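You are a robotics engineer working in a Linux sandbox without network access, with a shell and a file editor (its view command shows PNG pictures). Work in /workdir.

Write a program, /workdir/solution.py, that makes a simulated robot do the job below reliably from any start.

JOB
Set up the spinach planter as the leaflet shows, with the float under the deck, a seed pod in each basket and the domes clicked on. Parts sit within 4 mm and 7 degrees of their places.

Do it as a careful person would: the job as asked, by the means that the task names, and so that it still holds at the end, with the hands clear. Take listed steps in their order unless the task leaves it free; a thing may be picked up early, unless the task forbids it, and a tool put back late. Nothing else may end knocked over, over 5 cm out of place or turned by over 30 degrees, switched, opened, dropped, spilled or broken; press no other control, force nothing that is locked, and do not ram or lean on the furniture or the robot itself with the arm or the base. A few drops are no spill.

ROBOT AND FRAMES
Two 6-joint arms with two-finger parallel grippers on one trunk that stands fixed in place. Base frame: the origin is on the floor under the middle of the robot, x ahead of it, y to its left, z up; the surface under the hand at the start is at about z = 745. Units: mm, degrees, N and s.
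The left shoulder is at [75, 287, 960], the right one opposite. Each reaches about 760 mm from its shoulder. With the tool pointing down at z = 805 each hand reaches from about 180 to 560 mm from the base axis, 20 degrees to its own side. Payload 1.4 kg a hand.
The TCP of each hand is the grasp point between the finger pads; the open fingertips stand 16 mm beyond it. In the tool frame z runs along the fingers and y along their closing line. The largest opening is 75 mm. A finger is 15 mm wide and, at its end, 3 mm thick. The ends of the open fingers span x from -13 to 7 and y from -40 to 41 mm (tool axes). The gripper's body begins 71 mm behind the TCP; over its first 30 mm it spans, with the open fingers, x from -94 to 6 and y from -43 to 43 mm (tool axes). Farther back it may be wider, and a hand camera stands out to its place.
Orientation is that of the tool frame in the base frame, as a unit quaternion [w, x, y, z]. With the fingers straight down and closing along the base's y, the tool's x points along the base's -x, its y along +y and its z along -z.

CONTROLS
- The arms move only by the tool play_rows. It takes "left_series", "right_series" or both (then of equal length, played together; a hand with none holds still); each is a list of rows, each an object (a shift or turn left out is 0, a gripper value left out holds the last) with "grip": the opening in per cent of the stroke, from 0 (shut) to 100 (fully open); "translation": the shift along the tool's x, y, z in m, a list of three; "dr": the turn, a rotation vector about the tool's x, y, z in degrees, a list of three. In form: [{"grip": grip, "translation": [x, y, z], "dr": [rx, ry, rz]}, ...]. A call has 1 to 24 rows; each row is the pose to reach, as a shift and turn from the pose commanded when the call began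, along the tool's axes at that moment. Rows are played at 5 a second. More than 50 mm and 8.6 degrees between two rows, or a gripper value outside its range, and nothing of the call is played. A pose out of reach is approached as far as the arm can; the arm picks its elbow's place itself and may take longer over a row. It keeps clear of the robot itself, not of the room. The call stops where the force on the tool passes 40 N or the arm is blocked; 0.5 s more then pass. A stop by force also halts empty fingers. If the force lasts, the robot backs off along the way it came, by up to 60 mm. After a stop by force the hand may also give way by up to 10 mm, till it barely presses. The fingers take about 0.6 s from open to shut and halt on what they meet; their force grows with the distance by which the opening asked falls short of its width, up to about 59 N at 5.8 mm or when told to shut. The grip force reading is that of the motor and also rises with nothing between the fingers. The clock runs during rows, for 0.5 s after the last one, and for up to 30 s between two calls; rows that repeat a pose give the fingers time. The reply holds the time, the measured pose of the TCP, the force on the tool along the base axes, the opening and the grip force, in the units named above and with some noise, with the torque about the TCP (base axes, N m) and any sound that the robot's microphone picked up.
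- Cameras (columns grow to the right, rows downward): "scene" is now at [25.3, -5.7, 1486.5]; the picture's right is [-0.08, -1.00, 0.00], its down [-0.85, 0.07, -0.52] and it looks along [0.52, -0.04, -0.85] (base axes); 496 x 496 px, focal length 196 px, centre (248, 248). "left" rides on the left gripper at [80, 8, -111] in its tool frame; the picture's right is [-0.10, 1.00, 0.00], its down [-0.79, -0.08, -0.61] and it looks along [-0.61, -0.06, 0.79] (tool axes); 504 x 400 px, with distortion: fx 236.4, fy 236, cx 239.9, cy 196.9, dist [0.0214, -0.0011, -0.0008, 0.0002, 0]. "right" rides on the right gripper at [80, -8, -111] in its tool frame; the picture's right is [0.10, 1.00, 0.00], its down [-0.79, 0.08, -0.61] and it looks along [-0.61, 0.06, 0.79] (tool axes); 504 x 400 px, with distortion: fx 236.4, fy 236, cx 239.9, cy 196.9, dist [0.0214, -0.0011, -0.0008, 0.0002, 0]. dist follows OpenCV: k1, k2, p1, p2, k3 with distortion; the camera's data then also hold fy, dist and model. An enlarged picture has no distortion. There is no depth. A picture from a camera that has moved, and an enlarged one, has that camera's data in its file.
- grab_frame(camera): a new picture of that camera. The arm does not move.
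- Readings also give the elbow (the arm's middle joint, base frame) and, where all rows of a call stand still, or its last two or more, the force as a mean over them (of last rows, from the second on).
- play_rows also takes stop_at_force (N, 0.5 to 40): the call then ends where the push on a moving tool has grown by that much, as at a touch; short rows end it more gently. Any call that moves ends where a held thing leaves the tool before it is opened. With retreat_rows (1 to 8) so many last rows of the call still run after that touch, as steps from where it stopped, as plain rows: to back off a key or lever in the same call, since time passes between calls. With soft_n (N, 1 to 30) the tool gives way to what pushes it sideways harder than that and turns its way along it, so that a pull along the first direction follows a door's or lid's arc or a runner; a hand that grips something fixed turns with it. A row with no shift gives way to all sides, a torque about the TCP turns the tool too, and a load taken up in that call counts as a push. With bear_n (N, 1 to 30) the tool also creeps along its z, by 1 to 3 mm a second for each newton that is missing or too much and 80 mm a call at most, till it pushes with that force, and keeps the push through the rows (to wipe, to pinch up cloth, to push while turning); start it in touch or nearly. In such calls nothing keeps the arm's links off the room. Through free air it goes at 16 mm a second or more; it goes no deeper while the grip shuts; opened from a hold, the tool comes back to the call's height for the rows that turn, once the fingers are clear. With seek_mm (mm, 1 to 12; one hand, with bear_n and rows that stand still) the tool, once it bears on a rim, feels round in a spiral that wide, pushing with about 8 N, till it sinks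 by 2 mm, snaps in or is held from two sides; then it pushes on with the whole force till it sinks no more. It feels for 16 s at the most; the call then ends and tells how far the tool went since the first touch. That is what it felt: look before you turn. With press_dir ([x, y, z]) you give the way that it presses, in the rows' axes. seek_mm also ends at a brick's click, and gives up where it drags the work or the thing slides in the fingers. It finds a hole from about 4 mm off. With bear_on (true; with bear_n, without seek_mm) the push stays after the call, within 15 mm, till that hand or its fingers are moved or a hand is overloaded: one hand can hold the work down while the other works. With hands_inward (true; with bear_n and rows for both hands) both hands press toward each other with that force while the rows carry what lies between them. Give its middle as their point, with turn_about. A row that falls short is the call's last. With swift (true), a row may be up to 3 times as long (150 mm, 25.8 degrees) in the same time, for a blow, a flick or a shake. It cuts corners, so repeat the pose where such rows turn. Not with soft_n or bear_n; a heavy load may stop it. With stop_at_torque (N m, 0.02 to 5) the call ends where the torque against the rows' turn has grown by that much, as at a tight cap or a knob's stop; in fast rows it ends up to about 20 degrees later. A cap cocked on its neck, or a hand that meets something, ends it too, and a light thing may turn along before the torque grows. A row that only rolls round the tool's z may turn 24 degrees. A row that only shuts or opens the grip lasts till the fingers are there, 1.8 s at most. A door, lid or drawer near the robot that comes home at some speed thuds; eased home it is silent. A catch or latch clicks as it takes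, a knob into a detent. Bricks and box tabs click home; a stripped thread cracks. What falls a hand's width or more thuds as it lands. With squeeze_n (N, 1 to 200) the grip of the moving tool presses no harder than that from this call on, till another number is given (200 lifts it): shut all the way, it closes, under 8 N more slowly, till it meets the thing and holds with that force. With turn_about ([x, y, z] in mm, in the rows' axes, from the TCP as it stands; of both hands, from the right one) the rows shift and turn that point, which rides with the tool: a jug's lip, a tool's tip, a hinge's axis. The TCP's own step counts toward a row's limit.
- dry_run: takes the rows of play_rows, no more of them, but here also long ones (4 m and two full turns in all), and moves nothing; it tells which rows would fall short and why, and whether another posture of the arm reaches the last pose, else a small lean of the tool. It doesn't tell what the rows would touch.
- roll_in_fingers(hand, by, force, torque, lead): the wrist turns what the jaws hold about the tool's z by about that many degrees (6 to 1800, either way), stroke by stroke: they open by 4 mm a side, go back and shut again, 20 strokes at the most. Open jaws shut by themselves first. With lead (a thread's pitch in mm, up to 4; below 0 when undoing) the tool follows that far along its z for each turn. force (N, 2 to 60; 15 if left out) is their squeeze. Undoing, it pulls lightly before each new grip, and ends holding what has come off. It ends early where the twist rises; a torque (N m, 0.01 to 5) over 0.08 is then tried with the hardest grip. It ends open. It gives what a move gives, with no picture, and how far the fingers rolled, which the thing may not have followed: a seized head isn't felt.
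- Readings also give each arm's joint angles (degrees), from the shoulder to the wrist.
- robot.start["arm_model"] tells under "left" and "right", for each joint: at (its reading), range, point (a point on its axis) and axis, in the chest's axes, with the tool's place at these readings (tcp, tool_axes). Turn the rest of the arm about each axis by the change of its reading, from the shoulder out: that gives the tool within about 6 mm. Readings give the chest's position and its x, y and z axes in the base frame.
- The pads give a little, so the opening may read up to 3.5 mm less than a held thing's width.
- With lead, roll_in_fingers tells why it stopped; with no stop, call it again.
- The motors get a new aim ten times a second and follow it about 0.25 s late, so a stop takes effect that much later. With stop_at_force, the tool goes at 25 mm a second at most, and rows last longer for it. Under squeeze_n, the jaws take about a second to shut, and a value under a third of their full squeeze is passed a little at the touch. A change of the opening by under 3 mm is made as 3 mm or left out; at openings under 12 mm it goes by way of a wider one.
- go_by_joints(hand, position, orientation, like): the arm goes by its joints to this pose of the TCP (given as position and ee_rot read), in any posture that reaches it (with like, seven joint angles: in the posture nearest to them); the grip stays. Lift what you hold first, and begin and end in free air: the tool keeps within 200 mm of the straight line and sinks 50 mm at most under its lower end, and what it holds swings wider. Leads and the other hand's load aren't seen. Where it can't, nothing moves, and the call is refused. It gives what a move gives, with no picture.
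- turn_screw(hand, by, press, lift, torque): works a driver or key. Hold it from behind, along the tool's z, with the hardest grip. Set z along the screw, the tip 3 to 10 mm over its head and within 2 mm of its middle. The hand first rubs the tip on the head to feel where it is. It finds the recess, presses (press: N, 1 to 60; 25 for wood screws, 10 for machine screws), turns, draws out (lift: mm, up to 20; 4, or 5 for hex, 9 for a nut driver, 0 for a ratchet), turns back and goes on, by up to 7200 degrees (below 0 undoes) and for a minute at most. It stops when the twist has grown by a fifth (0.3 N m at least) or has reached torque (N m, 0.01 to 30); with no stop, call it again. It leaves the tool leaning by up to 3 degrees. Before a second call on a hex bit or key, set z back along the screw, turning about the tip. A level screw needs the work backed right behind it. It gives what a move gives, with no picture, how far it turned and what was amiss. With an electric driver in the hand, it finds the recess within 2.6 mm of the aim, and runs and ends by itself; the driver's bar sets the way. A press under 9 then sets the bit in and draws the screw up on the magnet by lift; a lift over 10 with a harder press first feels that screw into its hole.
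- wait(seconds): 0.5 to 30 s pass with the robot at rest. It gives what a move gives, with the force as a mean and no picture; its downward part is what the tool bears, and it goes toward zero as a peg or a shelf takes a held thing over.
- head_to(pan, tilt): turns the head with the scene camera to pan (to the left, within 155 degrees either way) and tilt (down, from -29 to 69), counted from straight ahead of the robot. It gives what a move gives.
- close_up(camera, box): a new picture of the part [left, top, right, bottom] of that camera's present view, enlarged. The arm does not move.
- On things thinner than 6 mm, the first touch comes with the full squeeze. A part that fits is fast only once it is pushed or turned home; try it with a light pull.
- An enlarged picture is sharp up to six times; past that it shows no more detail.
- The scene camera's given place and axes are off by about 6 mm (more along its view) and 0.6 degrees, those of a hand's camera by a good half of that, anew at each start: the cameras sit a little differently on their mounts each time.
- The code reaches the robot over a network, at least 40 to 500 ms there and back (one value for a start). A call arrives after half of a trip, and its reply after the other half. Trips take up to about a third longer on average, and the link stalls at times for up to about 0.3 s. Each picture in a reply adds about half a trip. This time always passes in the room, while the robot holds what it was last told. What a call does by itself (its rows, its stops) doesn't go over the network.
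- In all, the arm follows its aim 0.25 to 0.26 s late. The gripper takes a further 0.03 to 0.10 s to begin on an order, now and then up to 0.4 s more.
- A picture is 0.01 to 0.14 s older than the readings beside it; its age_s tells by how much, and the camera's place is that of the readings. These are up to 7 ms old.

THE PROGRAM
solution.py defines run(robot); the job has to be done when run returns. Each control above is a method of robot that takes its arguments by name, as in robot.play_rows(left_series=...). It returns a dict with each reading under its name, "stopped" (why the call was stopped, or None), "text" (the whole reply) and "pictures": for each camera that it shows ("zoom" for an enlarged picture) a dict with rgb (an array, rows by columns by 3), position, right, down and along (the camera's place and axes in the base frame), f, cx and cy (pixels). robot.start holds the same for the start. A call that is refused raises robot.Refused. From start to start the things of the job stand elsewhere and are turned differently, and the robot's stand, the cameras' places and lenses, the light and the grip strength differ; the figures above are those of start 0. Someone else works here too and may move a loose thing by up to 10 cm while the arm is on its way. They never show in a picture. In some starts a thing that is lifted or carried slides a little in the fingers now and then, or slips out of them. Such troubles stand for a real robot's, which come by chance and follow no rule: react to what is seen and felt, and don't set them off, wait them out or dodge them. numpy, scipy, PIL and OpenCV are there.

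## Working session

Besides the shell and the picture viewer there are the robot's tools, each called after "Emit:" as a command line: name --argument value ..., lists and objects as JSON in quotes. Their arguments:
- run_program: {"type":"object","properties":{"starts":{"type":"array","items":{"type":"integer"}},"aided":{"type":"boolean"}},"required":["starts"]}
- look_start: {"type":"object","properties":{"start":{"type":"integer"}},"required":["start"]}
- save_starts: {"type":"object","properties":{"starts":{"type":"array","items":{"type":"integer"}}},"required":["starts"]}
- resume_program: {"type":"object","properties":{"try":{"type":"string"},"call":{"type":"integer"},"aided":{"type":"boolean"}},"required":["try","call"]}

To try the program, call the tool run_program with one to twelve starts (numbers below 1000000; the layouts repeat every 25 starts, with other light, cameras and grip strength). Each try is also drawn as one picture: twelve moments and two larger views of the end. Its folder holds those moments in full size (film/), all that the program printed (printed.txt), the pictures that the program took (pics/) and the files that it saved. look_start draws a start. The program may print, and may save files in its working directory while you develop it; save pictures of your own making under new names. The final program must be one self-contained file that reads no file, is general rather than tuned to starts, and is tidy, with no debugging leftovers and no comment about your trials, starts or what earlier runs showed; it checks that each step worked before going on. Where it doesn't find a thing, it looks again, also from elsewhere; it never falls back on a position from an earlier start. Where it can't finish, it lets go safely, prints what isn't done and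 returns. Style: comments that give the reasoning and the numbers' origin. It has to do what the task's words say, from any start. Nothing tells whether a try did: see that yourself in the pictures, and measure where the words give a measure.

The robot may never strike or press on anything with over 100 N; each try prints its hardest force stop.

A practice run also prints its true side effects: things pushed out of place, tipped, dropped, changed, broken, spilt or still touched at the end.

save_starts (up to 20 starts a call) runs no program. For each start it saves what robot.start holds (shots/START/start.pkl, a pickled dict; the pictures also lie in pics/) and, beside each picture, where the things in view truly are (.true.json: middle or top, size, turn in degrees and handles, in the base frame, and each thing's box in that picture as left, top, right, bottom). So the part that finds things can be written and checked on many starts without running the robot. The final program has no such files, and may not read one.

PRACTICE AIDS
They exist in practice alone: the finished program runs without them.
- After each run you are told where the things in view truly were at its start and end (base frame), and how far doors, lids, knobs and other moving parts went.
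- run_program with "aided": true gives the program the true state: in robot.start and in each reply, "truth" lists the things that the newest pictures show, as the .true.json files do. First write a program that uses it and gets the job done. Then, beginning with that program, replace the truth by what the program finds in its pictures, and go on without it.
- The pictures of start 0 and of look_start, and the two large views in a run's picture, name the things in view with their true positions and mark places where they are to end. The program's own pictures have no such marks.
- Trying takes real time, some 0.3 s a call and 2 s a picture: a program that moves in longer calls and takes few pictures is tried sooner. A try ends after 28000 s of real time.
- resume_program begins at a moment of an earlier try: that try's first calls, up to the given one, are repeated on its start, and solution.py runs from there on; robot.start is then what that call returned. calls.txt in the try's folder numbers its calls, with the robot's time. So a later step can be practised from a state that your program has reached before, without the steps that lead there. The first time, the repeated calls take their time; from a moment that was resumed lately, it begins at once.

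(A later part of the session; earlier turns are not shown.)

```bash
cd /workdir && cat src/10_geometry.py src/20_vision.py
```

```text
from collections import namedtuple
from copy import copy
from functools import lru_cache
from itertools import combinations, product

import cv2
import numpy as np
from scipy.linalg import eigh
from scipy.spatial import ConvexHull
from scipy.spatial.distance import cdist
from scipy.spatial.transform import Rotation

# ---------------------------------------------------------------------------
# Rigid geometry. A pose is a 4 x 4 matrix; lengths are mm, angles degrees.
# ---------------------------------------------------------------------------
X, Y, Z = np.eye(3)
HANDS = ("left", "right")
OTHER = {"left": "right", "right": "left"}
SIDE = {"left": 1.0, "right": -1.0}


def vec(*values):
    return np.array(values, float)


def norm(v):
    return float(np.linalg.norm(v))


def unit(v):
    return np.asarray(v, float) / max(norm(v), 1e-12)


def turn(rotvec):
    """Rotation matrix of a rotation vector in degrees."""
    return cv2.Rodrigues(np.radians(np.asarray(rotvec, float)))[0]


def rotvec(R):
    return Rotation.from_matrix(R[:3, :3]).as_rotvec(degrees=True)


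def angle(a, b):
    return float(np.degrees(np.arctan2(norm(np.cross(a, b)), np.dot(a, b))))


def swing(a, b):
    """The least rotation that takes direction a to direction b."""
    axis = np.cross(a, b)
    if norm(axis) < 1e-9:
        axis = np.cross(a, X if abs(a[0]) < 0.9 else Y)
    return turn(unit(axis) * angle(a, b))


def pose(p=(0, 0, 0), R=None):
    T = np.eye(4)
    T[:3, 3] = p
    if R is not None:
        T[:3, :3] = R
    return T


def inv(T):
    return pose(-T[:3, :3].T @ T[:3, 3], T[:3, :3].T)


def apply(T, points):
    return np.asarray(points, float) @ T[:3, :3].T + T[:3, 3]


def shifted(T, d):
    T = T.copy()
    T[..., :3, 3] += d
    return T


def backed(T, mm):
    """A tool pose drawn back along its fingers."""
    return shifted(T, -mm * T[..., :3, 2])


def nudged(T, step):
    """T shifted by step[:3] and turned about its own origin by step[3:], in base axes."""
    return pose(T[:3, 3] + step[:3], turn(step[3:]) @ T[:3, :3])


def gap(A, B):
    """The step that nudges pose A to pose B."""
    return np.r_[B[:3, 3] - A[:3, 3], rotvec(B[:3, :3] @ A[:3, :3].T)]


def heading(v):
    return float(np.degrees(np.arctan2(v[1], v[0])))


def tool_axes(yaw, lean=0.0):
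    """Fingers down, then leant about their closing line so that they point towards `yaw`."""
    return turn(Z * yaw) @ turn(Y * -lean) @ np.diag([-1.0, 1.0, -1.0])


# ---------------------------------------------------------------------------
# Arm kinematics, read off robot.start["arm_model"]. Both arms are described
# alike by six angles: base yaw, shoulder, elbow, wrist pitch, wrist yaw, roll.
# ---------------------------------------------------------------------------
BASE = {hand: vec(60, 300 * SIDE[hand], 960) for hand in HANDS}
SHOULDER_OUT, UPPER_ARM = 20.0, 264.0
FOREARM, FOREARM_BEND = float(np.hypot(245, 60)), float(np.degrees(np.arctan2(60, 245)))
WRIST, HAND_LENGTH, TCP_OFFSET = 74.0, 166.3, 44.0
LOWEST = vec(-140, -80, 16, -88, -88, -118)
HIGHEST = vec(140, 118, 175, 88, 88, 118)


def links(hand, q):
    """The frames after each of the six joints, and last the tool's pose."""
    frames = [pose(BASE[hand], turn(Z * q[0]))]
    for offset, spin in (((SHOULDER_OUT, 0, 0), Y * q[1]), ((0, 0, UPPER_ARM), Y * q[2]),
                         ((-60, 0, 245), Y * q[3]), ((0, 0, WRIST), X * q[4]),
                         ((0, 0, 0), Z * q[5]), ((TCP_OFFSET, 0, HAND_LENGTH), Z * 0)):
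        frames.append(frames[-1] @ pose(offset, turn(spin)))
    return frames


def forward(hand, q):
    return links(hand, q)[-1]


def inverse(hand, T):
    """The joint angles (elbow up) for one tool pose or an array of them; NaN where the arm is too short."""
    wrist = T[..., :3, 3] - TCP_OFFSET * T[..., :3, 0] - HAND_LENGTH * T[..., :3, 2] - BASE[hand]
    yaw = np.arctan2(wrist[..., 1], wrist[..., 0])
    c, s = np.cos(yaw)[..., None], np.sin(yaw)[..., None]
    ahead, aside = c * T[..., 0, :3] + s * T[..., 1, :3], c * T[..., 1, :3] - s * T[..., 0, :3]
    pitch = np.arctan2(ahead[..., 2], T[..., 2, 2]) % (2 * np.pi)
    out = np.hypot(wrist[..., 0], wrist[..., 1]) - SHOULDER_OUT - WRIST * np.sin(pitch)
    up = wrist[..., 2] - WRIST * np.cos(pitch)
    c = (out ** 2 + up ** 2 - UPPER_ARM ** 2 - FOREARM ** 2) / (2 * UPPER_ARM * FOREARM)
    bend = np.arccos(np.where(abs(c) <= 1, c, np.nan))
    shoulder = np.arctan2(out, up) - np.arctan2(FOREARM * np.sin(bend), UPPER_ARM + FOREARM * c)
    elbow = bend + np.radians(FOREARM_BEND)
    side, roll = -np.arcsin(np.clip(aside[..., 2], -1, 1)), np.arctan2(aside[..., 0], aside[..., 1])
    return np.degrees(np.stack([yaw, shoulder, elbow, pitch - shoulder - elbow, side, roll], -1))


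def slack(q):
    """How many degrees the nearest joint is from the end of its range."""
    return np.nan_to_num(np.minimum(q - LOWEST, HIGHEST - q).min(-1), nan=-99.0)


def tool_of(reply, hand):
    w, x, y, z = reply[hand + "_ee_rot"]
    return pose(reply[hand + "_position"], Rotation.from_quat([x, y, z, w]).as_matrix())


# ---------------------------------------------------------------------------
# Pictures, and the fitting of a known shape to the edges in them
# ---------------------------------------------------------------------------
class View:
    """One picture with its lens and the pose of its camera."""

    def __init__(self, picture):
        self.rgb = picture["rgb"]
        self.smooth = cv2.GaussianBlur(self.rgb.astype(np.float32), (0, 0), 0.6)
        self.size = vec(self.rgb.shape[1], self.rgb.shape[0])
        self.f = vec(picture["f"], picture.get("fy", picture["f"]))
        self.centre = vec(picture["cx"], picture["cy"]) - 0.5  # to OpenCV's pixel centres
        self.dist = np.asarray(picture.get("dist", np.zeros(5)), float)
        u, _, vt = np.linalg.svd(np.column_stack([picture["right"], picture["down"], picture["along"]]))
        self.given = pose(picture["position"], u @ vt)
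        self.pose = self.given.copy()
        self.blockers = []  # solids that hide what lies behind them
        self.fingers = []   # solids against which no edge is trusted, before or behind

    @property
    def eye(self):
        return self.pose[:3, 3]

    def coarse(self, point, grain):
        """The same view, shrunk if need be so that a pixel is at least `grain` mm at a point."""
        shrink = int(4 * grain * self.scale(point)) / 4
        if shrink <= 1:
            return self
        view = copy(self)
        view.size = np.round(self.size / shrink)
        view.f, view.centre = self.f * view.size / self.size, (self.centre + 0.5) * view.size / self.size - 0.5
        view.smooth = cv2.GaussianBlur(cv2.resize(self.smooth, view.size.astype(int), interpolation=cv2.INTER_AREA), (0, 0), 0.6)
        return view

    def lens(self, points):
        """Pixels of points given in the camera's own frame."""
        p = points[..., :2] / np.maximum(points[..., 2:], 1.0)
        if self.dist.any():
            k1, k2, p1, p2, _ = self.dist
            x, y = np.clip(p[..., 0], -2, 2), np.clip(p[..., 1], -2, 2)
            r2 = x * x + y * y
            s = 1 + k1 * r2 + k2 * r2 * r2
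            p = np.stack([x * s + 2 * p1 * x * y + p2 * (r2 + 2 * x * x),
                          y * s + p1 * (r2 + 2 * y * y) + 2 * p2 * x * y], -1)
        return p * self.f + self.centre

    def project(self, points):
        return self.lens(apply(inv(self.pose), points))

    def ray(self, pixel):
        p = (np.asarray(pixel, float) - self.centre) / self.f
        p = p / (1 + self.dist[0] * (p * p).sum(-1, keepdims=True))
        d = np.concatenate([p, np.ones_like(p[..., :1])], -1) @ self.pose[:3, :3].T
        return d / np.linalg.norm(d, axis=-1, keepdims=True)

    def on_plane(self, pixel, z):
        d = self.ray(pixel)
        return self.eye + d * ((z - self.eye[2]) / d[..., 2:])

    def within(self, pixels, margin=3):
        return ((pixels > margin) & (pixels < self.size - 1 - margin)).all(-1)

    def scale(self, point):
        """Pixels per mm at a point."""
        return self.f[0] / max((point - self.eye) @ self.pose[:3, 2], 20.0)

    def silhouette(self, solids, size=None, corner=0):
        """The pixels that some solids cover, in the whole picture or in a window of it."""
        mask = np.zeros((self.size if size is None else size)[::-1].astype(int), np.uint8)
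        for solid in solids:
            local = apply(inv(self.pose), solid.points)
            if local[:, 2].max() > 20:
                pixels = np.clip(self.lens(local) - corner, -4000, 4000)
                cv2.fillConvexPoly(mask, cv2.convexHull(np.round(8 * pixels).astype(np.int32)), 1, shift=3)
        return mask

    def colours(self, pixels):
        flat = pixels.reshape(len(pixels), -1, 2).astype(np.float32)
        out = cv2.remap(self.smooth, flat, None, cv2.INTER_LINEAR, borderMode=cv2.BORDER_REPLICATE)
        return out.reshape(pixels.shape[:-1] + (3,))


class Solid:
    """The convex hull of some points: used for hiding and for keeping clear."""

    def __init__(self, points, planes=None):
        self.points = np.asarray(points, float)
        self.planes = np.unique(ConvexHull(self.points).equations.round(4), axis=0) if planes is None else planes

    def at(self, T):
        normals = self.planes[:, :3] @ T[:3, :3].T
        return Solid(apply(T, self.points), np.column_stack([normals, self.planes[:, 3] - normals @ T[:3, 3]]))

    def hides(self, eye, points):
        start = self.planes[:, :3] @ eye + self.planes[:, 3]
        rate = (points - eye) @ self.planes[:, :3].T
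        t = -start / np.where(abs(rate) < 1e-9, 1e-9, rate)
        enters = np.where(rate < 0, t, 0.0).max(-1)
        leaves = np.where(rate >= 0, t, 1.0).min(-1)
        return (enters < leaves) & (enters < 1 - 1.5 / np.linalg.norm(points - eye, axis=-1))


def box(xs, ys, zs):
    return Solid(list(product(xs, ys, zs)))


class Room:
    """Solids that are to be kept clear of. What moves among them is described by balls (x, y, z, radius)."""

    def __init__(self, solids):
        self.planes = np.float32(np.vstack([solid.planes for solid in solids]))
        self.firsts = np.cumsum([0] + [len(solid.planes) for solid in solids[:-1]])

    def gaps(self, balls):
        """For each solid, its distance from the nearest ball."""
        heights = self.planes[:, :3] @ np.float32(balls[:, :3].T) + self.planes[:, 3:]
        return (np.maximum.reduceat(heights, self.firsts) - balls[:, 3]).min(1)


# A tone is a mix of log colours, so that the strength of the light drops out of a step in it.
# It is higher on the part's side of an edge than on the other side.
WHITE = vec(-0.5, 0.0, 1.5)   # white plastic has the blue that wood, deck and shadow lack
GREEN = vec(-2.0, 3.0, -1.0)
RED = vec(1.5, -1.5, 0.0)
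DARK = vec(-1.0, -0.3, 0.3)
PALE = vec(-2.5, 1.5, 1.0)    # a clear dome or steel, against the orange of the wood
RIM = vec(-1.5, 2.0, 0.5)     # the cut edge of a dome, which catches the light
ANY = vec(0, 0, 0)            # an edge whose brighter side is not known


def logs(rgb):
    return np.log(rgb + 12.0)


def strength(tones, inner, outer):
    """How well steps from one colour to another suit their edges' tones."""
    step, tones = logs(inner) - logs(outer), tones[:, None]
    return np.where(tones.any(-1), (step * tones).sum(-1), np.abs(step).mean(-1))


def edges(points, tangents, outward, tone, weight=1.0):
    """Edge samples as rows of: point, tangent, direction away from the part, tone, weight."""
    columns = [np.broadcast_to(c, (len(points), 3)) for c in (points, tangents, outward, tone)]
    return np.column_stack(columns + [np.full(len(points), weight)])


def line(a, b, outward, tone, step=6.0, weight=1.0):
    a, b = vec(*a), vec(*b)
    n = max(int(norm(b - a) / step), 2)
    return edges(a + (b - a) * ((np.arange(n) + 0.5) / n)[:, None], unit(b - a), outward, tone, weight)


def circle(centre, radius, tone, side=1.0, n=24, weight=1.0):
    """A level circle; side is 1 where the part lies inside it and -1 for a hole."""
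    a = np.arange(n) * 2 * np.pi / n
    out = np.column_stack([np.cos(a), np.sin(a), 0 * a])
    return edges(vec(*centre) + radius * out, np.cross(Z, out), side * out, tone, weight)


def rectangle(half_x, half_y, z, tone, side=1.0, trim=2.0):
    """Four level lines; the short ones are sampled more densely so that they count enough."""
    rows = []
    for s in (-1, 1):
        rows.append(line((s * half_x, trim - half_y, z), (s * half_x, half_y - trim, z), s * side * X, tone, 8))
        rows.append(line((trim - half_x, s * half_y, z), (half_x - trim, s * half_y, z), s * side * Y, tone, 4))
    return np.vstack(rows)


class Trace:
    """The edges of a shape at pose T that a view can show."""

    def __init__(self, view, shape, T):
        rows = shape.outline(apply(inv(T), view.eye))
        world = apply(T, rows[:, :3])
        local = apply(inv(view.pose), world)
        keep = view.within(view.lens(local)) & (local[:, 2] > 20)
        for solid in view.blockers:
            keep &= ~solid.hides(view.eye, world)
        for solid in view.fingers:
            keep &= ~solid.hides(view.eye, 3 * world - 2 * view.eye)
        rows, local = rows[keep], local[keep]
        R = view.pose[:3, :3].T @ T[:3, :3]
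        self.view, self.points, self.tones, self.weights = view, rows[:, :3], rows[:, 9:12], rows[:, 12]
        self.pixels = view.lens(local)
        along = view.lens(local + 0.5 * rows[:, 3:6] @ R.T) - self.pixels
        along /= np.maximum(np.linalg.norm(along, axis=1, keepdims=True), 1e-9)
        across = np.column_stack([-along[:, 1], along[:, 0]])
        out = view.lens(local + 0.5 * rows[:, 6:9] @ R.T) - self.pixels
        self.along, self.normals = along, across * np.sign((across * out).sum(1, keepdims=True) + 1e-12)

    def score(self, shifts, width=1.5):
        """The edges' mean contrast (-1 to 1) when the trace is moved by each of these pixel shifts."""
        at = self.pixels[:, None] + shifts
        off = width * self.normals[:, None]
        s = np.tanh(strength(self.tones, self.view.colours(at - off), self.view.colours(at + off)) / 0.4)
        return (self.weights @ (s * self.view.within(at, 1))) / max(self.weights.sum(), 1e-9)

    def search(self, reach):
        """For each edge sample, the offset to the best step along its normal and whether there is one."""
        s = np.arange(-reach - 2.5, reach + 2.6, 0.5)
        at = self.pixels[:, None] + s[:, None] * self.normals[:, None]
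        rgb = sum(self.view.colours(at + k * self.along[:, None]) for k in (-1.0, 0.0, 1.0)) / 3
        inner, outer, s = rgb[:, :-5], rgb[:, 5:], (s[:-5] + s[5:]) / 2
        steps = strength(self.tones, inner, outer)
        peak = np.zeros_like(steps, bool)
        peak[:, 2:-2] = (steps[:, 2:-2] >= steps[:, 1:-3]) & (steps[:, 2:-2] > steps[:, 3:-1])
        merit = peak * np.sqrt(np.maximum(steps, 0)) * np.exp(-0.5 * (s / (reach + 1)) ** 2)
        best = np.clip(merit.argmax(1), 2, len(s) - 3)
        i = np.arange(len(best))
        # The log tone picks the step; the plain colours place it, as blur mixes them evenly.
        change = ((inner - outer) * (inner - outer)[i, best][:, None]).sum(-1)
        near = best[:, None] + np.arange(-1, 2)
        top = near[i, change[i[:, None], near].argmax(1)]
        a, b, c = change[i, top - 1], change[i, top], change[i, top + 1]
        offset = s[top] + 0.5 * np.clip(0.5 * (c - a) / np.maximum(2 * b - a - c, 1e-6), -1, 1)
        return offset, (merit[i, best] > 0) & (steps[i, best] > 0.07)


def spread(mm, degrees):
    """The information matrix of a pose known to these standard deviations (numbers or triples)."""
    return np.diag(1 / np.r_[np.broadcast_to(mm, 3), np.broadcast_to(degrees, 3)].astype(float) ** 2)


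def spread_about(pivot, T, mm, degrees):
    """The same for pose T, where the deviations are those of the frame `pivot` along its own axes."""
    A = np.kron(np.eye(2), pivot[:3, :3].T)
    A[:3, 3:] = pivot[:3, :3].T @ np.radians(np.cross(np.eye(3), pivot[:3, 3] - T[:3, 3])).T
    return A.T @ spread(mm, degrees) @ A


class Fit:
    """The pose of a shape that best explains the edges in a view, near an expected pose.

    prior is the information matrix of `expected`. After the fit, `seen` is the information that
    the picture alone gave, `support` the share of the edges in view that were found, `weakest`
    that share for the worst direction (a long part that was moved lengthwise keeps its long
    edges), and `surprise` the squared distance from what was expected, in standard deviations.
    """

    def __init__(self, view, shape, expected, prior, start=None, reaches=(6, 4, 2.5, 2)):
        self.pose = T = expected if start is None else start
        view = view.coarse(T[:3, 3], shape.grain)
        self.prior, self.seen = prior, np.zeros((6, 6))
        self.count = self.support = self.weakest = self.surprise = 0
        # A seventh unknown widens the whole outline, as glare or an error of 0.1 mm in a size would.
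        held = np.pad(prior, (0, 1))
        held[6, 6] = 1 / (0.3 ** 2 + (0.1 * view.scale(T[:3, 3])) ** 2)
        for reach in reaches:
            trace = Trace(view, shape, T)
            if len(trace.points) < 6:
                return
            offset, found = trace.search(reach)
            arm = trace.points @ T[:3, :3].T
            J = ((view.project(T[:3, 3] + arm + 0.05 * np.eye(3)[:, None]) - trace.pixels) * trace.normals).sum(-1).T / 0.05
            J = np.column_stack([J, np.radians(np.cross(arm, J)), np.ones(len(J))])
            # Neighbouring samples err alike, so they count as 40 independent ones at most.
            weight = found * trace.weights * min(1.0, 40 / max(found @ trace.weights, 1)) / (0.3 + 0.1 * reach) ** 2
            step, pull = np.zeros(7), np.r_[gap(T, expected), 0]
            for width in (reach, reach / 2, reach / 3, reach / 3):
                w = weight / (1 + ((offset - J @ step) / width) ** 2) ** 2
                H = J.T @ (J * w[:, None])
                step = np.linalg.solve(H + held, J.T @ (w * offset) + held @ pull)
            T = nudged(T, step[:6])
        good = found & (abs(offset - J @ step) < 1.0)
        self.pose, self.count, self.support = T, int(good.sum()), float(trace.weights @ good / trace.weights.sum())
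        self.seen = H[:6, :6] - np.outer(H[6, :6], H[6, :6]) / (H + held)[6, 6]
        self.surprise = float((step - pull) @ held @ (step - pull))
        some, every = (J.T @ (J * w[:, None]) + held for w in (good * trace.weights, trace.weights))
        self.weakest = min(float(eigh(some, every, eigvals_only=True)[0]), self.support)


def slide(view, shape, T, radius, step=1.5):
    """T moved across the view to where its outline has the most contrast, and that contrast."""
    trace = Trace(view, shape, T)
    if len(trace.points) < 6:
        return T, 0.0
    k = np.arange(-int(radius / step), int(radius / step) + 1) * step
    shifts = np.array([(u, v) for u in k for v in k if np.hypot(u, v) <= radius])
    score = trace.score(shifts, max(1.5, step))
    best = (score - 0.05 * ((shifts / radius) ** 2).sum(1)).argmax()
    middle = trace.pixels.mean(0)
    R = swing(view.ray(middle), view.ray(middle + shifts[best]))
    return pose(view.eye + R @ (T[:3, 3] - view.eye), R @ T[:3, :3]), float(score[best])


def scan(view, shape, T, shifts):
    """The contrast of a shape's outline when it is moved from T by each of these 3-D shifts."""
    rows = shape.outline(apply(inv(T), view.eye))
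    inner, outer = (view.project(apply(T, rows[:, :3] + side * rows[:, 6:9])[:, None] + shifts) for side in (-2.5, 2.5))
    steps = strength(rows[:, 9:12], view.colours(inner), view.colours(outer))
    return (np.tanh(steps / 0.2) * view.within(outer)).mean(0)
```

```bash
cd /workdir && cat src/30_shapes.py src/60_plan.py
```

```text
# ---------------------------------------------------------------------------
# The parts. Sizes were measured in enlarged pictures. Each part's frame has its origin in the
# middle of its underside and z up as it ends; the long parts run along y, the float's end at -y.
# ---------------------------------------------------------------------------
BENCH_Z, BOARD_Z = 745.0, 757.0  # the bench, and the 12 mm board on which the kit is laid out
BOARD_HALF = vec(160, 380)
TANK_HEIGHT, SOCKET_Y, FLOAT_Y = 70.0, 164.5, -115.0
HOLES_Y = (107.5, 51.3, -5.0, -61.3)
DECK_THICKNESS = 16.0
PAD = vec(-2, 0, 8)  # the middle of the fingertips' faces in the tool frame, 9 mm from their ends
TIP = vec(4, 0, 17)  # their corner that touches when they lean

# A way to hold a part: the tool's pose in the part's frame, the width between the fingers, and
# how much worse it is than the best way.
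Grasp = namedtuple("Grasp", "pose width cost")


def grasp_at(point, R, width, cost, pad=PAD):
    return Grasp(pose(point - R @ pad, R), width, cost)


def facing(rows, eye):
    """Which edge samples have their outward side turned to the eye."""
    return ((eye - rows[:, :3]) * rows[:, 6:9]).sum(1) > 0


def cone(profile, y=0.0):
    return Solid(np.vstack([circle((0, y, z), r, ANY, n=12)[:, :3] for r, z in profile]))


def grid_of_balls(xs, ys, zs, radius):
    return np.array([(x, y, z, radius) for x in xs for y in ys for z in zs], float)


def long_grasps(middle, raised, width, thickness):
    """Grasps across a long part, `raised` above its middle. Far off, the hand has to roll about the
    part's length to reach it; the part then stays level, held by two opposite edges."""
    grasps = []
    for yaw, lean, y, roll in product((-90, 90), range(-35, 41, 5), (0, -25, 25), (0, 7, 13, 19, 25)):
        R = turn(Y * -roll)
        grasps.append(grasp_at(middle + R @ vec(0, y, raised), R @ tool_axes(yaw, lean),
                               width * R[0, 0] + thickness * R[2, 0], abs(lean) / 30 + abs(y) / 20 + roll / 4))
    return grasps


class Shape:
    grain = 0.6  # mm: finer detail, such as a bevel, is not in the outlines
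    grasps_within = []


class Tank(Shape):
    name, middle = "tank", vec(0, 0, 35)
    solids = [box((-42, 42), (-152, 152), (0, 69.5))] + [cone([(12, 0), (12, 69.5)], y) for y in (-SOCKET_Y, SOCKET_Y)]
    walls = solids[1:] + [box(xs, ys, (0, 69.5)) for s in (-1, 1) for xs, ys in
                          (((s * 30, s * 42), (-152, 152)), ((-42, 42), (s * 142, s * 152)))]

    def outline(self, eye):
        rows = [rectangle(42, 152, TANK_HEIGHT, WHITE), rectangle(30, 142.4, TANK_HEIGHT, WHITE, -1)]
        for s in (-1, 1):
            rim = circle((0, s * SOCKET_Y, TANK_HEIGHT), 12.5, WHITE, n=20)
            rows += [rim[abs(rim[:, 1]) > 156], circle((0, s * SOCKET_Y, TANK_HEIGHT), 8.5, WHITE, -1, n=16)]
            if s * eye[0] > 52:
                rows.append(line((s * 42, -148, 0), (s * 42, 148, 0), -Z, WHITE, 10))
        return np.vstack(rows)


class Deck(Shape):
    name, mass, squeeze, middle, spins = "deck", 0.10, 200, vec(0, 0, 8), (0,)
    height, ends = DECK_THICKNESS, np.array([141 * Y, -141 * Y])
    solids = [box((-28.5, 28.5), (-141, 141), (0, 15.5))]
    balls = grid_of_balls((-20.5, 0, 20.5), np.linspace(-133, 133, 22), (8,), 8)
    grasps = long_grasps(middle, 8, 57, 16)  # the fingertips take the upper half, as the lower goes into the tank
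    # Where its sides are not free, the fingertips go 8 mm into two holes and pinch the web between them.
    grasps_within = [grasp_at(vec(0, (a + b) / 2, 16), tool_axes(0, lean), 21.5, 8 + abs(lean - 20) / 5, vec(-3, 0, 9))
                     for a, b in zip(HOLES_Y[1:], HOLES_Y[2:]) for lean in (10, 20, 30)]

    def outline(self, eye):
        top = rectangle(28.7, 141, DECK_THICKNESS, GREEN)
        rows = [top[~facing(top, eye)]]
        for s in (-1, 1):
            if s * eye[0] > 28.5:
                rows.append(line((s * 28.7, -139, 0), (s * 28.7, 139, 0), -Z, GREEN, 8))
            if s * eye[1] > 141:
                rows.append(line((-26, s * 141, 0), (26, s * 141, 0), -Z, GREEN, 4))
        # A hole's far wall is green too, but darker: so brightness counts as well there.
        rows += [circle((0, y, DECK_THICKNESS), 17.5, GREEN / 2 + 0.6, -1) for y in HOLES_Y]
        return np.vstack(rows + [circle((0, FLOAT_Y, DECK_THICKNESS), 6.5, GREEN / 2 + 0.6, -1, n=12)])


class Bar(Shape):
    name, mass, squeeze, middle, spins = "light bar", 0.15, 200, vec(0, 0, 29), (0,)
    height, ends = 38.0, np.array([SOCKET_Y * Y, -SOCKET_Y * Y])
    solids = [box((-24, 24), (-180, 180), (20, 38))] + [cone([(12, 0), (12, 20)], y) for y in (-SOCKET_Y, SOCKET_Y)]
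    balls = np.vstack([grid_of_balls((-15, 0, 15), np.linspace(-171, 171, 26), (29,), 9),
                       grid_of_balls((0,), (-SOCKET_Y, SOCKET_Y), (12,), 12)])
    grasps = long_grasps(middle, -3, 48, 18)

    def outline(self, eye):
        """The green stripe, and the silhouette of the body: a box with its edges rounded by 4 mm."""
        rows = [rectangle(3, 140, 38, GREEN, trim=1)] if eye[2] > 60 else []
        half, eye = vec(20, 176, 5), eye - self.middle
        for along, (i, j) in enumerate(((1, 2), (2, 0), (0, 1))):
            for a, b in ((-1, -1), (-1, 1), (1, -1), (1, 1)):
                if (a * eye[i] > half[i] + 4) != (b * eye[j] > half[j] + 4):
                    at = (a * np.eye(3)[i] + b * np.eye(3)[j]) * half
                    end = half * np.eye(3)[along]
                    out = unit(np.cross(end, at - eye))
                    out *= np.sign(out @ (at / half))
                    at = at + 4 * out + self.middle
                    rows.append(line(at - end, at + end, out, WHITE, 8 if along == 1 else 4))
        return np.vstack(rows)


class Holder(Shape):
    """The wooden block in which the posts come."""
    name, middle, holes = "holder", vec(0, 0, 20), (pose((0, -37, 0)), pose((0, 37, 0)))
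    solids = [box((-20, 20), (-65, 65), (0, 39.5))]

    def outline(self, eye):
        top = rectangle(20, 65, 40, ANY)
        foot = top[facing(top, eye)]
        foot[:, 2], foot[:, 6:9] = 0, -Z
        return np.vstack([top, foot])


class Lathe(Shape):
    """A round part: a profile of (radius, height) from the bottom up, and the tone of each stretch.

    hulls are profiles of convex pieces that enclose it. holds lists where on its axis the fingers
    may take it, as (height, width, cost). rings are circles on an end face, seen from that end only.
    """
    mass, spins, ends = 0.0, range(0, 360, 15), np.zeros((1, 3))

    def __init__(self, name, profile, tones, hulls, holds, centre, squeeze, rings=()):
        self.name, self.rings, self.squeeze, self.middle = name, rings, squeeze, centre * Z
        self.r, self.z = np.array(profile, float).T
        self.tones = np.broadcast_to(tones, (len(profile) - 1, 3))
        self.height, self.radius = self.z[-1], self.r.max()
        self.solids = [cone(hull) for hull in hulls]
        levels = np.union1d(self.z, np.arange(0, self.height, 5))
        self.skin = np.vstack([circle((0, 0, z), np.interp(z, self.z, self.r), ANY, n=24)[:, :3] for z in levels])
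        self.balls = np.vstack([self.ring_of_balls(z) for z in np.linspace(4, self.height - 4, int(self.height / 7))])
        self.grasps = [grasp_at(height * Z, tool_axes(0, lean), width, cost + (pad - 8) / 3, PAD + (pad - 8) * Z)
                       for height, width, cost in holds for lean in range(-180, 180, 10) for pad in (8, 11)]
        self.circles = [np.vstack([circle((0, 0, z), r, self.tones[min(i, len(self.tones) - 1)],
                                          n=max(12, int(2.4 * r))) for i, (r, z) in enumerate(profile)])]

    def ring_of_balls(self, z):
        r = np.interp(z, self.z, self.r)
        centres = circle((0, 0, z), r - 6, ANY, n=8)[:, :3] if r > 9 else [z * Z]
        return np.column_stack([centres, np.full(len(centres), 6 if r > 9 else r)])

    def outline(self, eye):
        """The silhouette: of the profile's circles and of the lines where the sight grazes its cones."""
        rows, far, towards = list(self.circles), max(np.hypot(eye[0], eye[1]), 1e-6), np.arctan2(eye[1], eye[0])
        for r0, z0, r1, z1, tone in zip(self.r, self.z, self.r[1:], self.z[1:], self.tones):
            slope = (r1 - r0) / max(z1 - z0, 1e-6)
            c = (r0 + slope * (eye[2] - z0)) / far
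            if z1 - z0 > 3 and abs(c) < 1:
                for a in (towards - np.arccos(c), towards + np.arccos(c)):
                    out = vec(np.cos(a), np.sin(a), 0)
                    rows.append(line(r0 * out + z0 * Z, r1 * out + z1 * Z, out, tone, max(2.5, (z1 - z0) / 24)))
        rows = np.vstack(rows)
        across = np.cross(rows[:, :3] - eye, rows[:, 3:6])
        across *= 0.25 / np.maximum(np.linalg.norm(across, axis=1, keepdims=True), 1e-9)
        ahead, behind = self.covers(eye, rows[:, :3] + across), self.covers(eye, rows[:, :3] - across)
        rows[:, 6:9] = np.where(ahead[:, None], -across, across) * 4
        rows, rings = rows[ahead != behind], []
        for z, radius, tone, side, up in self.rings:
            if (eye[2] - z) * up > 0.4 * far:
                rings.append(circle((0, 0, z), radius, tone, side, n=max(8, int(1.6 * radius)), weight=0.7))
                rows = rows[(abs(np.hypot(rows[:, 0], rows[:, 1]) - radius) > 2) | (abs(rows[:, 2] - z) > 14)]
        return np.vstack([rows] + rings)

    def covers(self, eye, points):
        """Which of the sight lines through these points pass through the part."""
        d = points - eye
        d[:, 2] = np.where(abs(d[:, 2]) < 1e-3, 1e-3, d[:, 2])
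        rate = d[:, :2] / d[:, 2:]
        foot = eye[:2] - rate * eye[2]
        slope = np.diff(self.r) / np.maximum(np.diff(self.z), 1e-6)
        r0 = self.r[:-1] - slope * self.z[:-1]
        # Along a sight line, (distance from the axis)^2 - radius^2 is a parabola in the height.
        a = (rate ** 2).sum(1, keepdims=True) - slope ** 2
        b = (rate * foot).sum(1, keepdims=True) - slope * r0
        c = (foot ** 2).sum(1, keepdims=True) - r0 ** 2
        lowest = np.clip(-b / np.where(abs(a) < 1e-12, 1e-12, a), self.z[:-1], self.z[1:])
        return np.any([(a * z + 2 * b) * z + c < 0 for z in (lowest, self.z[:-1], self.z[1:])], axis=(0, 2))


class Group(Shape):
    """Shapes that are fixed to each other, each with its pose in the group's frame, and solids that hide them."""

    def __init__(self, members, hiding=()):
        self.members = members
        self.pieces = [placed(shape, T) for shape, T in members] + [list(hiding)]

    def outline(self, eye):
        out = []
        for i, (shape, T) in enumerate(self.members):
            rows = shape.outline(apply(inv(T), eye)).copy()
            rows[:, :3] = apply(T, rows[:, :3])
            rows[:, 3:6], rows[:, 6:9] = rows[:, 3:6] @ T[:3, :3].T, rows[:, 6:9] @ T[:3, :3].T
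            for solid in sum(self.pieces[:i] + self.pieces[i + 1:], []):
                rows = rows[~solid.hides(eye, rows[:, :3])]
            out.append(rows)
        return np.vstack(out)


def placed(shape, T):
    return [solid.at(T) for solid in shape.solids]


class Thing:
    def __init__(self, shape, T):
        self.shape, self.pose, self.solids, self.middle = shape, T, placed(shape, T), apply(T, shape.middle)

    @property
    def points(self):
        return np.vstack([solid.points for solid in self.solids])


TANK, DECK, BAR, HOLDER = Tank(), Deck(), Bar(), Holder()
BASKET = Lathe("basket", [(11.7, 0), (17.2, 39.9), (22, 40), (22, 49.3), (18.2, 49.4), (18.2, 55)], DARK,
               hulls=[[(11.7, 0), (17.2, 40)], [(22, 40), (22, 49.3), (18.2, 55)]],
               holds=[(47, 44, 0)], centre=36, squeeze=30, rings=[(55, 15.5, vec(0.6, 0.6, 0.6), -1, 1)])
POD = Lathe("pod", [(8.2, 0), (9, 3), (12.9, 40.5), (12.9, 62)], DARK,
            hulls=[[(9, 0), (13, 39), (13, 62)]], holds=[(54, 26, 0), (44, 26, 2), (28, 24, 4)], centre=35, squeeze=20,
            rings=[(61.3, 2, vec(0.5, 0.5, 0), 1, 1)])
DOME = Lathe("dome", [(20.3, 0), (21.2, 17), (21, 23.5), (18.3, 29.5), (7, 33.5)], PALE,
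             hulls=[[(22, 0), (22, 23), (18.3, 29.5), (7, 34)]], holds=[(17, 44, 0), (13, 44, 1), (9, 44, 2)],
             centre=16, squeeze=15, rings=[(0, 19.6, RIM, -1, -1), (0, 22.7, RIM, 1, -1)])
DOME.grain = 1.4  # its clear wall shows as two outlines, 1.7 mm apart, which have to merge
FLOAT = Lathe("float", [(12, 0), (15, 3), (15, 22), (12, 25), (4.5, 25.1), (4.5, 90.5), (3, 94)],
              [WHITE] * 4 + [RED] * 2, hulls=[[(15, 0), (15, 25)], [(4.5, 25), (4.5, 94)]],
              holds=[(76, 9, 0), (13, 30, 2)], centre=22, squeeze=30)
POST = Lathe("post", [(7, 0), (7, 200)], ANY, hulls=[[(7, 0), (7, 200)]],
             holds=[(115, 14, 0), (145, 14, 1), (180, 14, 2)], centre=100, squeeze=200)

# ---------------------------------------------------------------------------
# The hand, in the tool frame, as measured in side views. A finger is a triangle that tapers
# from 102 x 25 mm at the body to 11 x 3 mm at its end.
# ---------------------------------------------------------------------------
FINGER_Z = (-62, -50, -40, -22, -10, 17)
FINGER_BACK, FINGER_THICKNESS = (-96, -80, -61, -41, -30, -5), (25, 21, 18, 12, 8, 3)


def finger_balls():
    balls, z = [], 15.0
    while z > -66:
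        back, half = np.interp(z, FINGER_Z, FINGER_BACK), np.interp(z, FINGER_Z, FINGER_THICKNESS) / 2
        r = max(half, 2.0)
        balls += [(x, r, z, r) for x in np.linspace(back + r, 6 - r, int((6 - back) / max(1.8 * r, 5)) + 1)]
        z -= max(1.5 * r, 4.5)
    return np.array(balls)


FINGER = finger_balls()
PALM = np.vstack([grid_of_balls((-82, -57, -31, -7), (-33, -11, 11, 33), (-80,), 16),  # the fingers' rails
                  grid_of_balls((-44,), (0,), (-115, -140, -165), 33), [(-88, 0, -102, 17)],  # the motors
                  grid_of_balls(range(0, 75, 12), (0,), (-122,), 12), [(88, 0, -120, 21)]])  # camera and stalk
HAND_BACK = [box((-104, -8), (-36, 36), (-200, -100)), box((-8, 108), (-24, 24), (-142, -100))]


@lru_cache
def hand_balls(opening):
    finger = FINGER + (0, opening / 2, 0, 0)
    return np.vstack([finger, finger * (1, -1, 1, 1), PALM])


def hand_solids(opening):
    """The fingers and the palm, a little too large, for what they hide."""
    fingers = [Solid([(x, s * (opening / 2 + y), z + 1) for z, back, thick in zip(FINGER_Z, FINGER_BACK, FINGER_THICKNESS)
                      for x in (back - 1, 7.5) for y in (-1.2, thick + 1.5)]) for s in (-1, 1)]
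    return fingers + [box((-96, 9), (-65, 65), (-100, -60))]


def balls_at(T, balls):
    return np.column_stack([apply(T, balls[:, :3]), balls[:, 3]])


# ---------------------------------------------------------------------------
# Choosing grasps and routes
# ---------------------------------------------------------------------------
STANDOFF = 70.0  # from this far back the hand camera sees a part past the fingers
HOVER = 12.0     # how far above its first gate a part comes in
PARK = {hand: vec(85 * SIDE[hand], -12, 100, 80, 0, 0) for hand in HANDS}  # out of the scene camera's sight
TRUNK = [box((-150, 90), (-90, 90), (0, 1600))] + [cone([(60, 0), (60, 990)]).at(pose(BASE[h] * (1, 1, 0))) for h in HANDS]

# A place in the planter: its pose in the tank's frame, the poses above it at which the part is
# lined up on its way in, by how much it may be off sideways there, and from how high it may be let go.
Seat = namedtuple("Seat", "shape pose gates play drops")
Stance = namedtuple("Stance", "cost tool opening")
NOWHERE = Stance(np.inf, None, None)


def strain(q):
    """A cost for postures near the end of a joint's range or with a nearly straight elbow."""
    free = slack(q)
    return np.where(free < 2, np.inf, np.maximum(10 - free, 0) / 5 + np.maximum(40 - np.nan_to_num(q[..., 2]), 0) / 20)


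@lru_cache
def grasps_of(shape):
    """The grasps at which only the pads touch the part, on the way in as well."""
    room = Room(shape.solids)
    return [g for g in shape.grasps if all(room.gaps(balls_at(backed(g.pose, back), hand_balls(g.width + more))).min() > 0.5
                                           for back, more in ((0, 3), (15, 10), (35, 10)))] + shape.grasps_within


class Stances:
    """Where an arm can have its tool to hold a part at pose T: by grasp, and by the part's symmetries.

    Reach is worked out for all at once and gives a lower bound of the cost; room only when asked.
    `ways` lists (height above T, play of each open finger, cost), the best first.
    """

    def __init__(self, arm, shape, T, grasps, room, rise, ways):
        self.arm, self.grasps, self.room, self.ways, self.known = arm, grasps, room, ways, {}
        poses = np.array([pose(R=turn(Z * spin)) for spin in shape.spins])
        self.tools = tools = T @ poses @ np.array([g.pose for g in grasps])[:, None]
        q = arm.roughly(np.array([tools, backed(tools, STANDOFF), shifted(tools, rise * Z)]))
        lean, tilt = np.arccos(np.clip(-tools[..., 2, 2], -1, 1)), abs(tools[..., 2, 1])
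        way = np.nan_to_num(abs(q[1] - arm.q).max(-1))
        self.bounds = strain(q).max(0) + 1.5 * lean + 3 * tilt + way / 150

    def best(self, i):
        if i not in self.known:
            best = NOWHERE
            for k in np.argsort(self.bounds[i]):
                if self.bounds[i, k] >= best.cost:
                    break
                for height, play, cost in self.ways:
                    tool, opening = shifted(self.tools[i, k], height * Z), min(round(self.grasps[i].width + 2 * play), 75)
                    cost += self.bounds[i, k]
                    if cost < best.cost:
                        best = min(best, Stance(cost + self.crowding(tool, opening, self.grasps[i].width), tool, opening),
                                   key=lambda stance: stance.cost)
            self.known[i] = best
        return self.known[i]

    def crowding(self, tool, opening, width):
        """A cost for what comes near the hand, open or shut, and near its way there."""
        balls = [self.arm.balls(self.arm.roughly(tool), opening, False), balls_at(tool, hand_balls(round(width)))]
        gaps = self.room.gaps(np.vstack(balls))
        if gaps.min() < 1.5:
            return np.inf
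        way = self.room.gaps(np.vstack([balls_at(backed(tool, back), hand_balls(opening)) for back in (15, 35, STANDOFF)]))
        gaps = np.minimum(gaps, way - 1)
        return np.inf if gaps.min() < 1.5 else float((np.maximum(9 - gaps, 0) ** 2).sum() / 20)


def rise_of(thing, room):
    """How far a part has to be lifted to come clear of all that is round it."""
    balls = balls_at(thing.pose, thing.shape.balls)
    return next((up for up in (20, 35, 50, 65) if room.gaps(balls + (0, 0, up, 0)).min() > 8), 80)


def picking(arm, thing, grasps, room):
    ways = (0, 10, 0), (0, 7, 0.7), (0, 4.5, 2)
    return Stances(arm, thing.shape, thing.pose, grasps, room, rise_of(thing, room), ways)


def placing(arm, seat, tank, grasps, room):
    ways = [(drop, play, drop / 5 + cost) for drop in seat.drops for play, cost in ((8, 0), (4, 1))]
    return Stances(arm, seat.shape, tank @ seat.pose, grasps, room, seat.gates[0][2, 3] - seat.pose[2, 3] + HOVER, ways)


def best_grasp(pick, place, limit=np.inf):
    """The cheapest grasp that suits both ends, as (cost, index), if there is one under the limit."""
    own = np.array([g.cost for g in pick.grasps])
    bounds, best = own + pick.bounds.min(1) + place.bounds.min(1), (limit, None)
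    for i in np.argsort(bounds):
        if bounds[i] >= best[0]:
            break
        cost = own[i] + place.best(i).cost
        if cost + pick.bounds[i].min() < best[0] and cost + pick.best(i).cost < best[0]:
            best = (cost + pick.best(i).cost, i)
    return best


def apart(a, b):
    """The distance between two sets of balls."""
    return float((cdist(a[:, :3], b[:, :3]) - a[:, 3:] - b[:, 3]).min())


def second_grasps(first, place):
    """How the other hand can take a part from grasp `first` and seat it: (cost, grasp), the best first."""
    giver = np.vstack([balls_at(backed(first.pose, back), hand_balls(round(first.width + more)))
                       for back, more in ((0, 0), (0, 14), (25, 14))])
    own, found = np.array([g.cost for g in place.grasps]), []
    for i in np.argsort(own + place.bounds.min(1))[:40]:
        grasp = place.grasps[i]
        for spin in range(0, 360, 15) if np.isfinite(place.best(i).cost) else ():
            T = pose(R=turn(Z * spin)) @ grasp.pose
            free = min(apart(giver, balls_at(backed(T, back), hand_balls(grasp.width + more)))
                       for back, more in ((0, 0), (0, 18), (25, 18)))
            if free > 3:
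                found.append((own[i] + place.best(i).cost + max(12 - free, 0) / 2, grasp._replace(pose=T)))
    return sorted(found, key=lambda f: f[0])


def meeting(giver, taker, grasps, room, spot):
    """The tool poses near a spot at which one hand can take what the other holds, by one of these grasps."""
    axes = np.array([turn(Z * yaw) @ turn(Y * -lean) @ tool_axes(roll) for yaw, lean, roll in
                     product(range(-120, 121, 15), range(30, 121, 15), range(-180, 180, 20))])
    offsets = np.array(list(product((-60, 0), (-60, 0, 60), (0, 50))))
    gives = np.tile(np.eye(4), (len(offsets), len(axes), 1, 1))
    gives[..., :3, :3], gives[..., :3, 3] = axes, spot + offsets[:, None]
    costs = strain(giver.roughly(np.array([gives, backed(gives, 50)]))).max(0) + np.linalg.norm(offsets, axis=1)[:, None] / 60
    gives, costs, best = gives[np.isfinite(costs)], costs[np.isfinite(costs)], (np.inf,)
    costs = costs + abs(giver.roughly(gives)[:, 3:]).max(1) / 60
    for own, grasp in grasps[:12]:
        takes = gives @ giver.held.pose @ grasp.pose
        q = taker.roughly(np.array([takes, backed(takes, STANDOFF)]))
        total = own + costs + strain(q).max(0) + np.nan_to_num(abs(q[0, :, 3:]).max(1)) / 60
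        for k in np.argsort(total)[:60]:
            if total[k] >= best[0]:
                break
            a, b = giver.balls(giver.roughly(gives[k]), 75), taker.balls(q[0, k], 75)
            if room.gaps(np.vstack([a, b])).min() > 25 and apart(giver.link_balls(giver.roughly(gives[k])), b) > 20 \
                    and apart(taker.link_balls(q[0, k]), a) > 20:
                best = total[k], gives[k], grasp
    if len(best) == 1:
        raise Trouble(f"no place for the hands to pass the {giver.held.shape.name}")
    return best[1:]


def route(arm, goal, opening, room, margin):
    """Corners in joint space from where the arm is to `goal`, `margin` mm clear of the room if it can.

    The ways are straight, have either end raised and drawn in, or make a random detour; the shortest is
    tried first. Less clearance counts as extra length, and so does the height at which a part is carried.
    """
    def gap_at(q):
        return room.gaps(arm.balls(q, opening)).min()

    def raised(q):
        T = forward(arm.hand, q)
        inward = unit((BASE[arm.hand] - T[:3, 3]) * (1, 1, 0))
        moves = ((30, 0), (60, 0), (100, 0), (70, 15), (120, 40), (180, 90), (20, 90), (80, 170), (220, 170))
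        found = inverse(arm.hand, np.array([shifted(T, up * Z + back * inward) for up, back in moves]))
        return [q] + [np.clip(f, LOWEST + 3, HIGHEST - 3) for f in found if not np.isnan(f).any()]

    def clear(corners, margin):
        path = arm.paced(corners, 15)
        need = np.minimum(ends[0] + 2 * np.arange(len(path)), ends[1] + 2 * np.arange(len(path))[::-1]) - 2
        order = np.argsort(np.arange(len(path)) % 5, kind="stable")  # coarse first, to fail early
        return all(gap_at(path[i]) >= min(need[i], margin) for i in order)

    start, random = arm.angles, np.random.default_rng(0)
    ends = gap_at(start), gap_at(goal)
    ways = [[start, a, b, goal] for a in raised(start) for b in raised(goal)]
    for k in random.integers(len(ways), size=150):
        _, a, b, _ = ways[k]
        via = (a + b) / 2 + random.normal((0, -10, 5, 0, 0, 0), (10, 12, 15, 20, 20, 20))
        ways.append([start, a, np.clip(via, LOWEST + 5, HIGHEST - 5), b, goal])
    lengths = [abs(np.diff(way, axis=0)).sum(0) @ vec(3, 3, 2, 1, 1, 0.3) + 100 * len(way)
               + (arm.held and 1.5 * max(forward(arm.hand, q)[2, 3] for q in way[1:-1]) or 0) for way in ways]
    choices = [(length + extra, share, way) for length, way in zip(lengths, ways)
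               for share, extra in ((1, 0), (0.6, 150), (0.25, 2000))]
    for _, share, way in sorted(choices, key=lambda choice: choice[0]):
        if clear(way, share * margin):
            return way
    raise Trouble(f"no clear route for the {arm.hand} arm")
```

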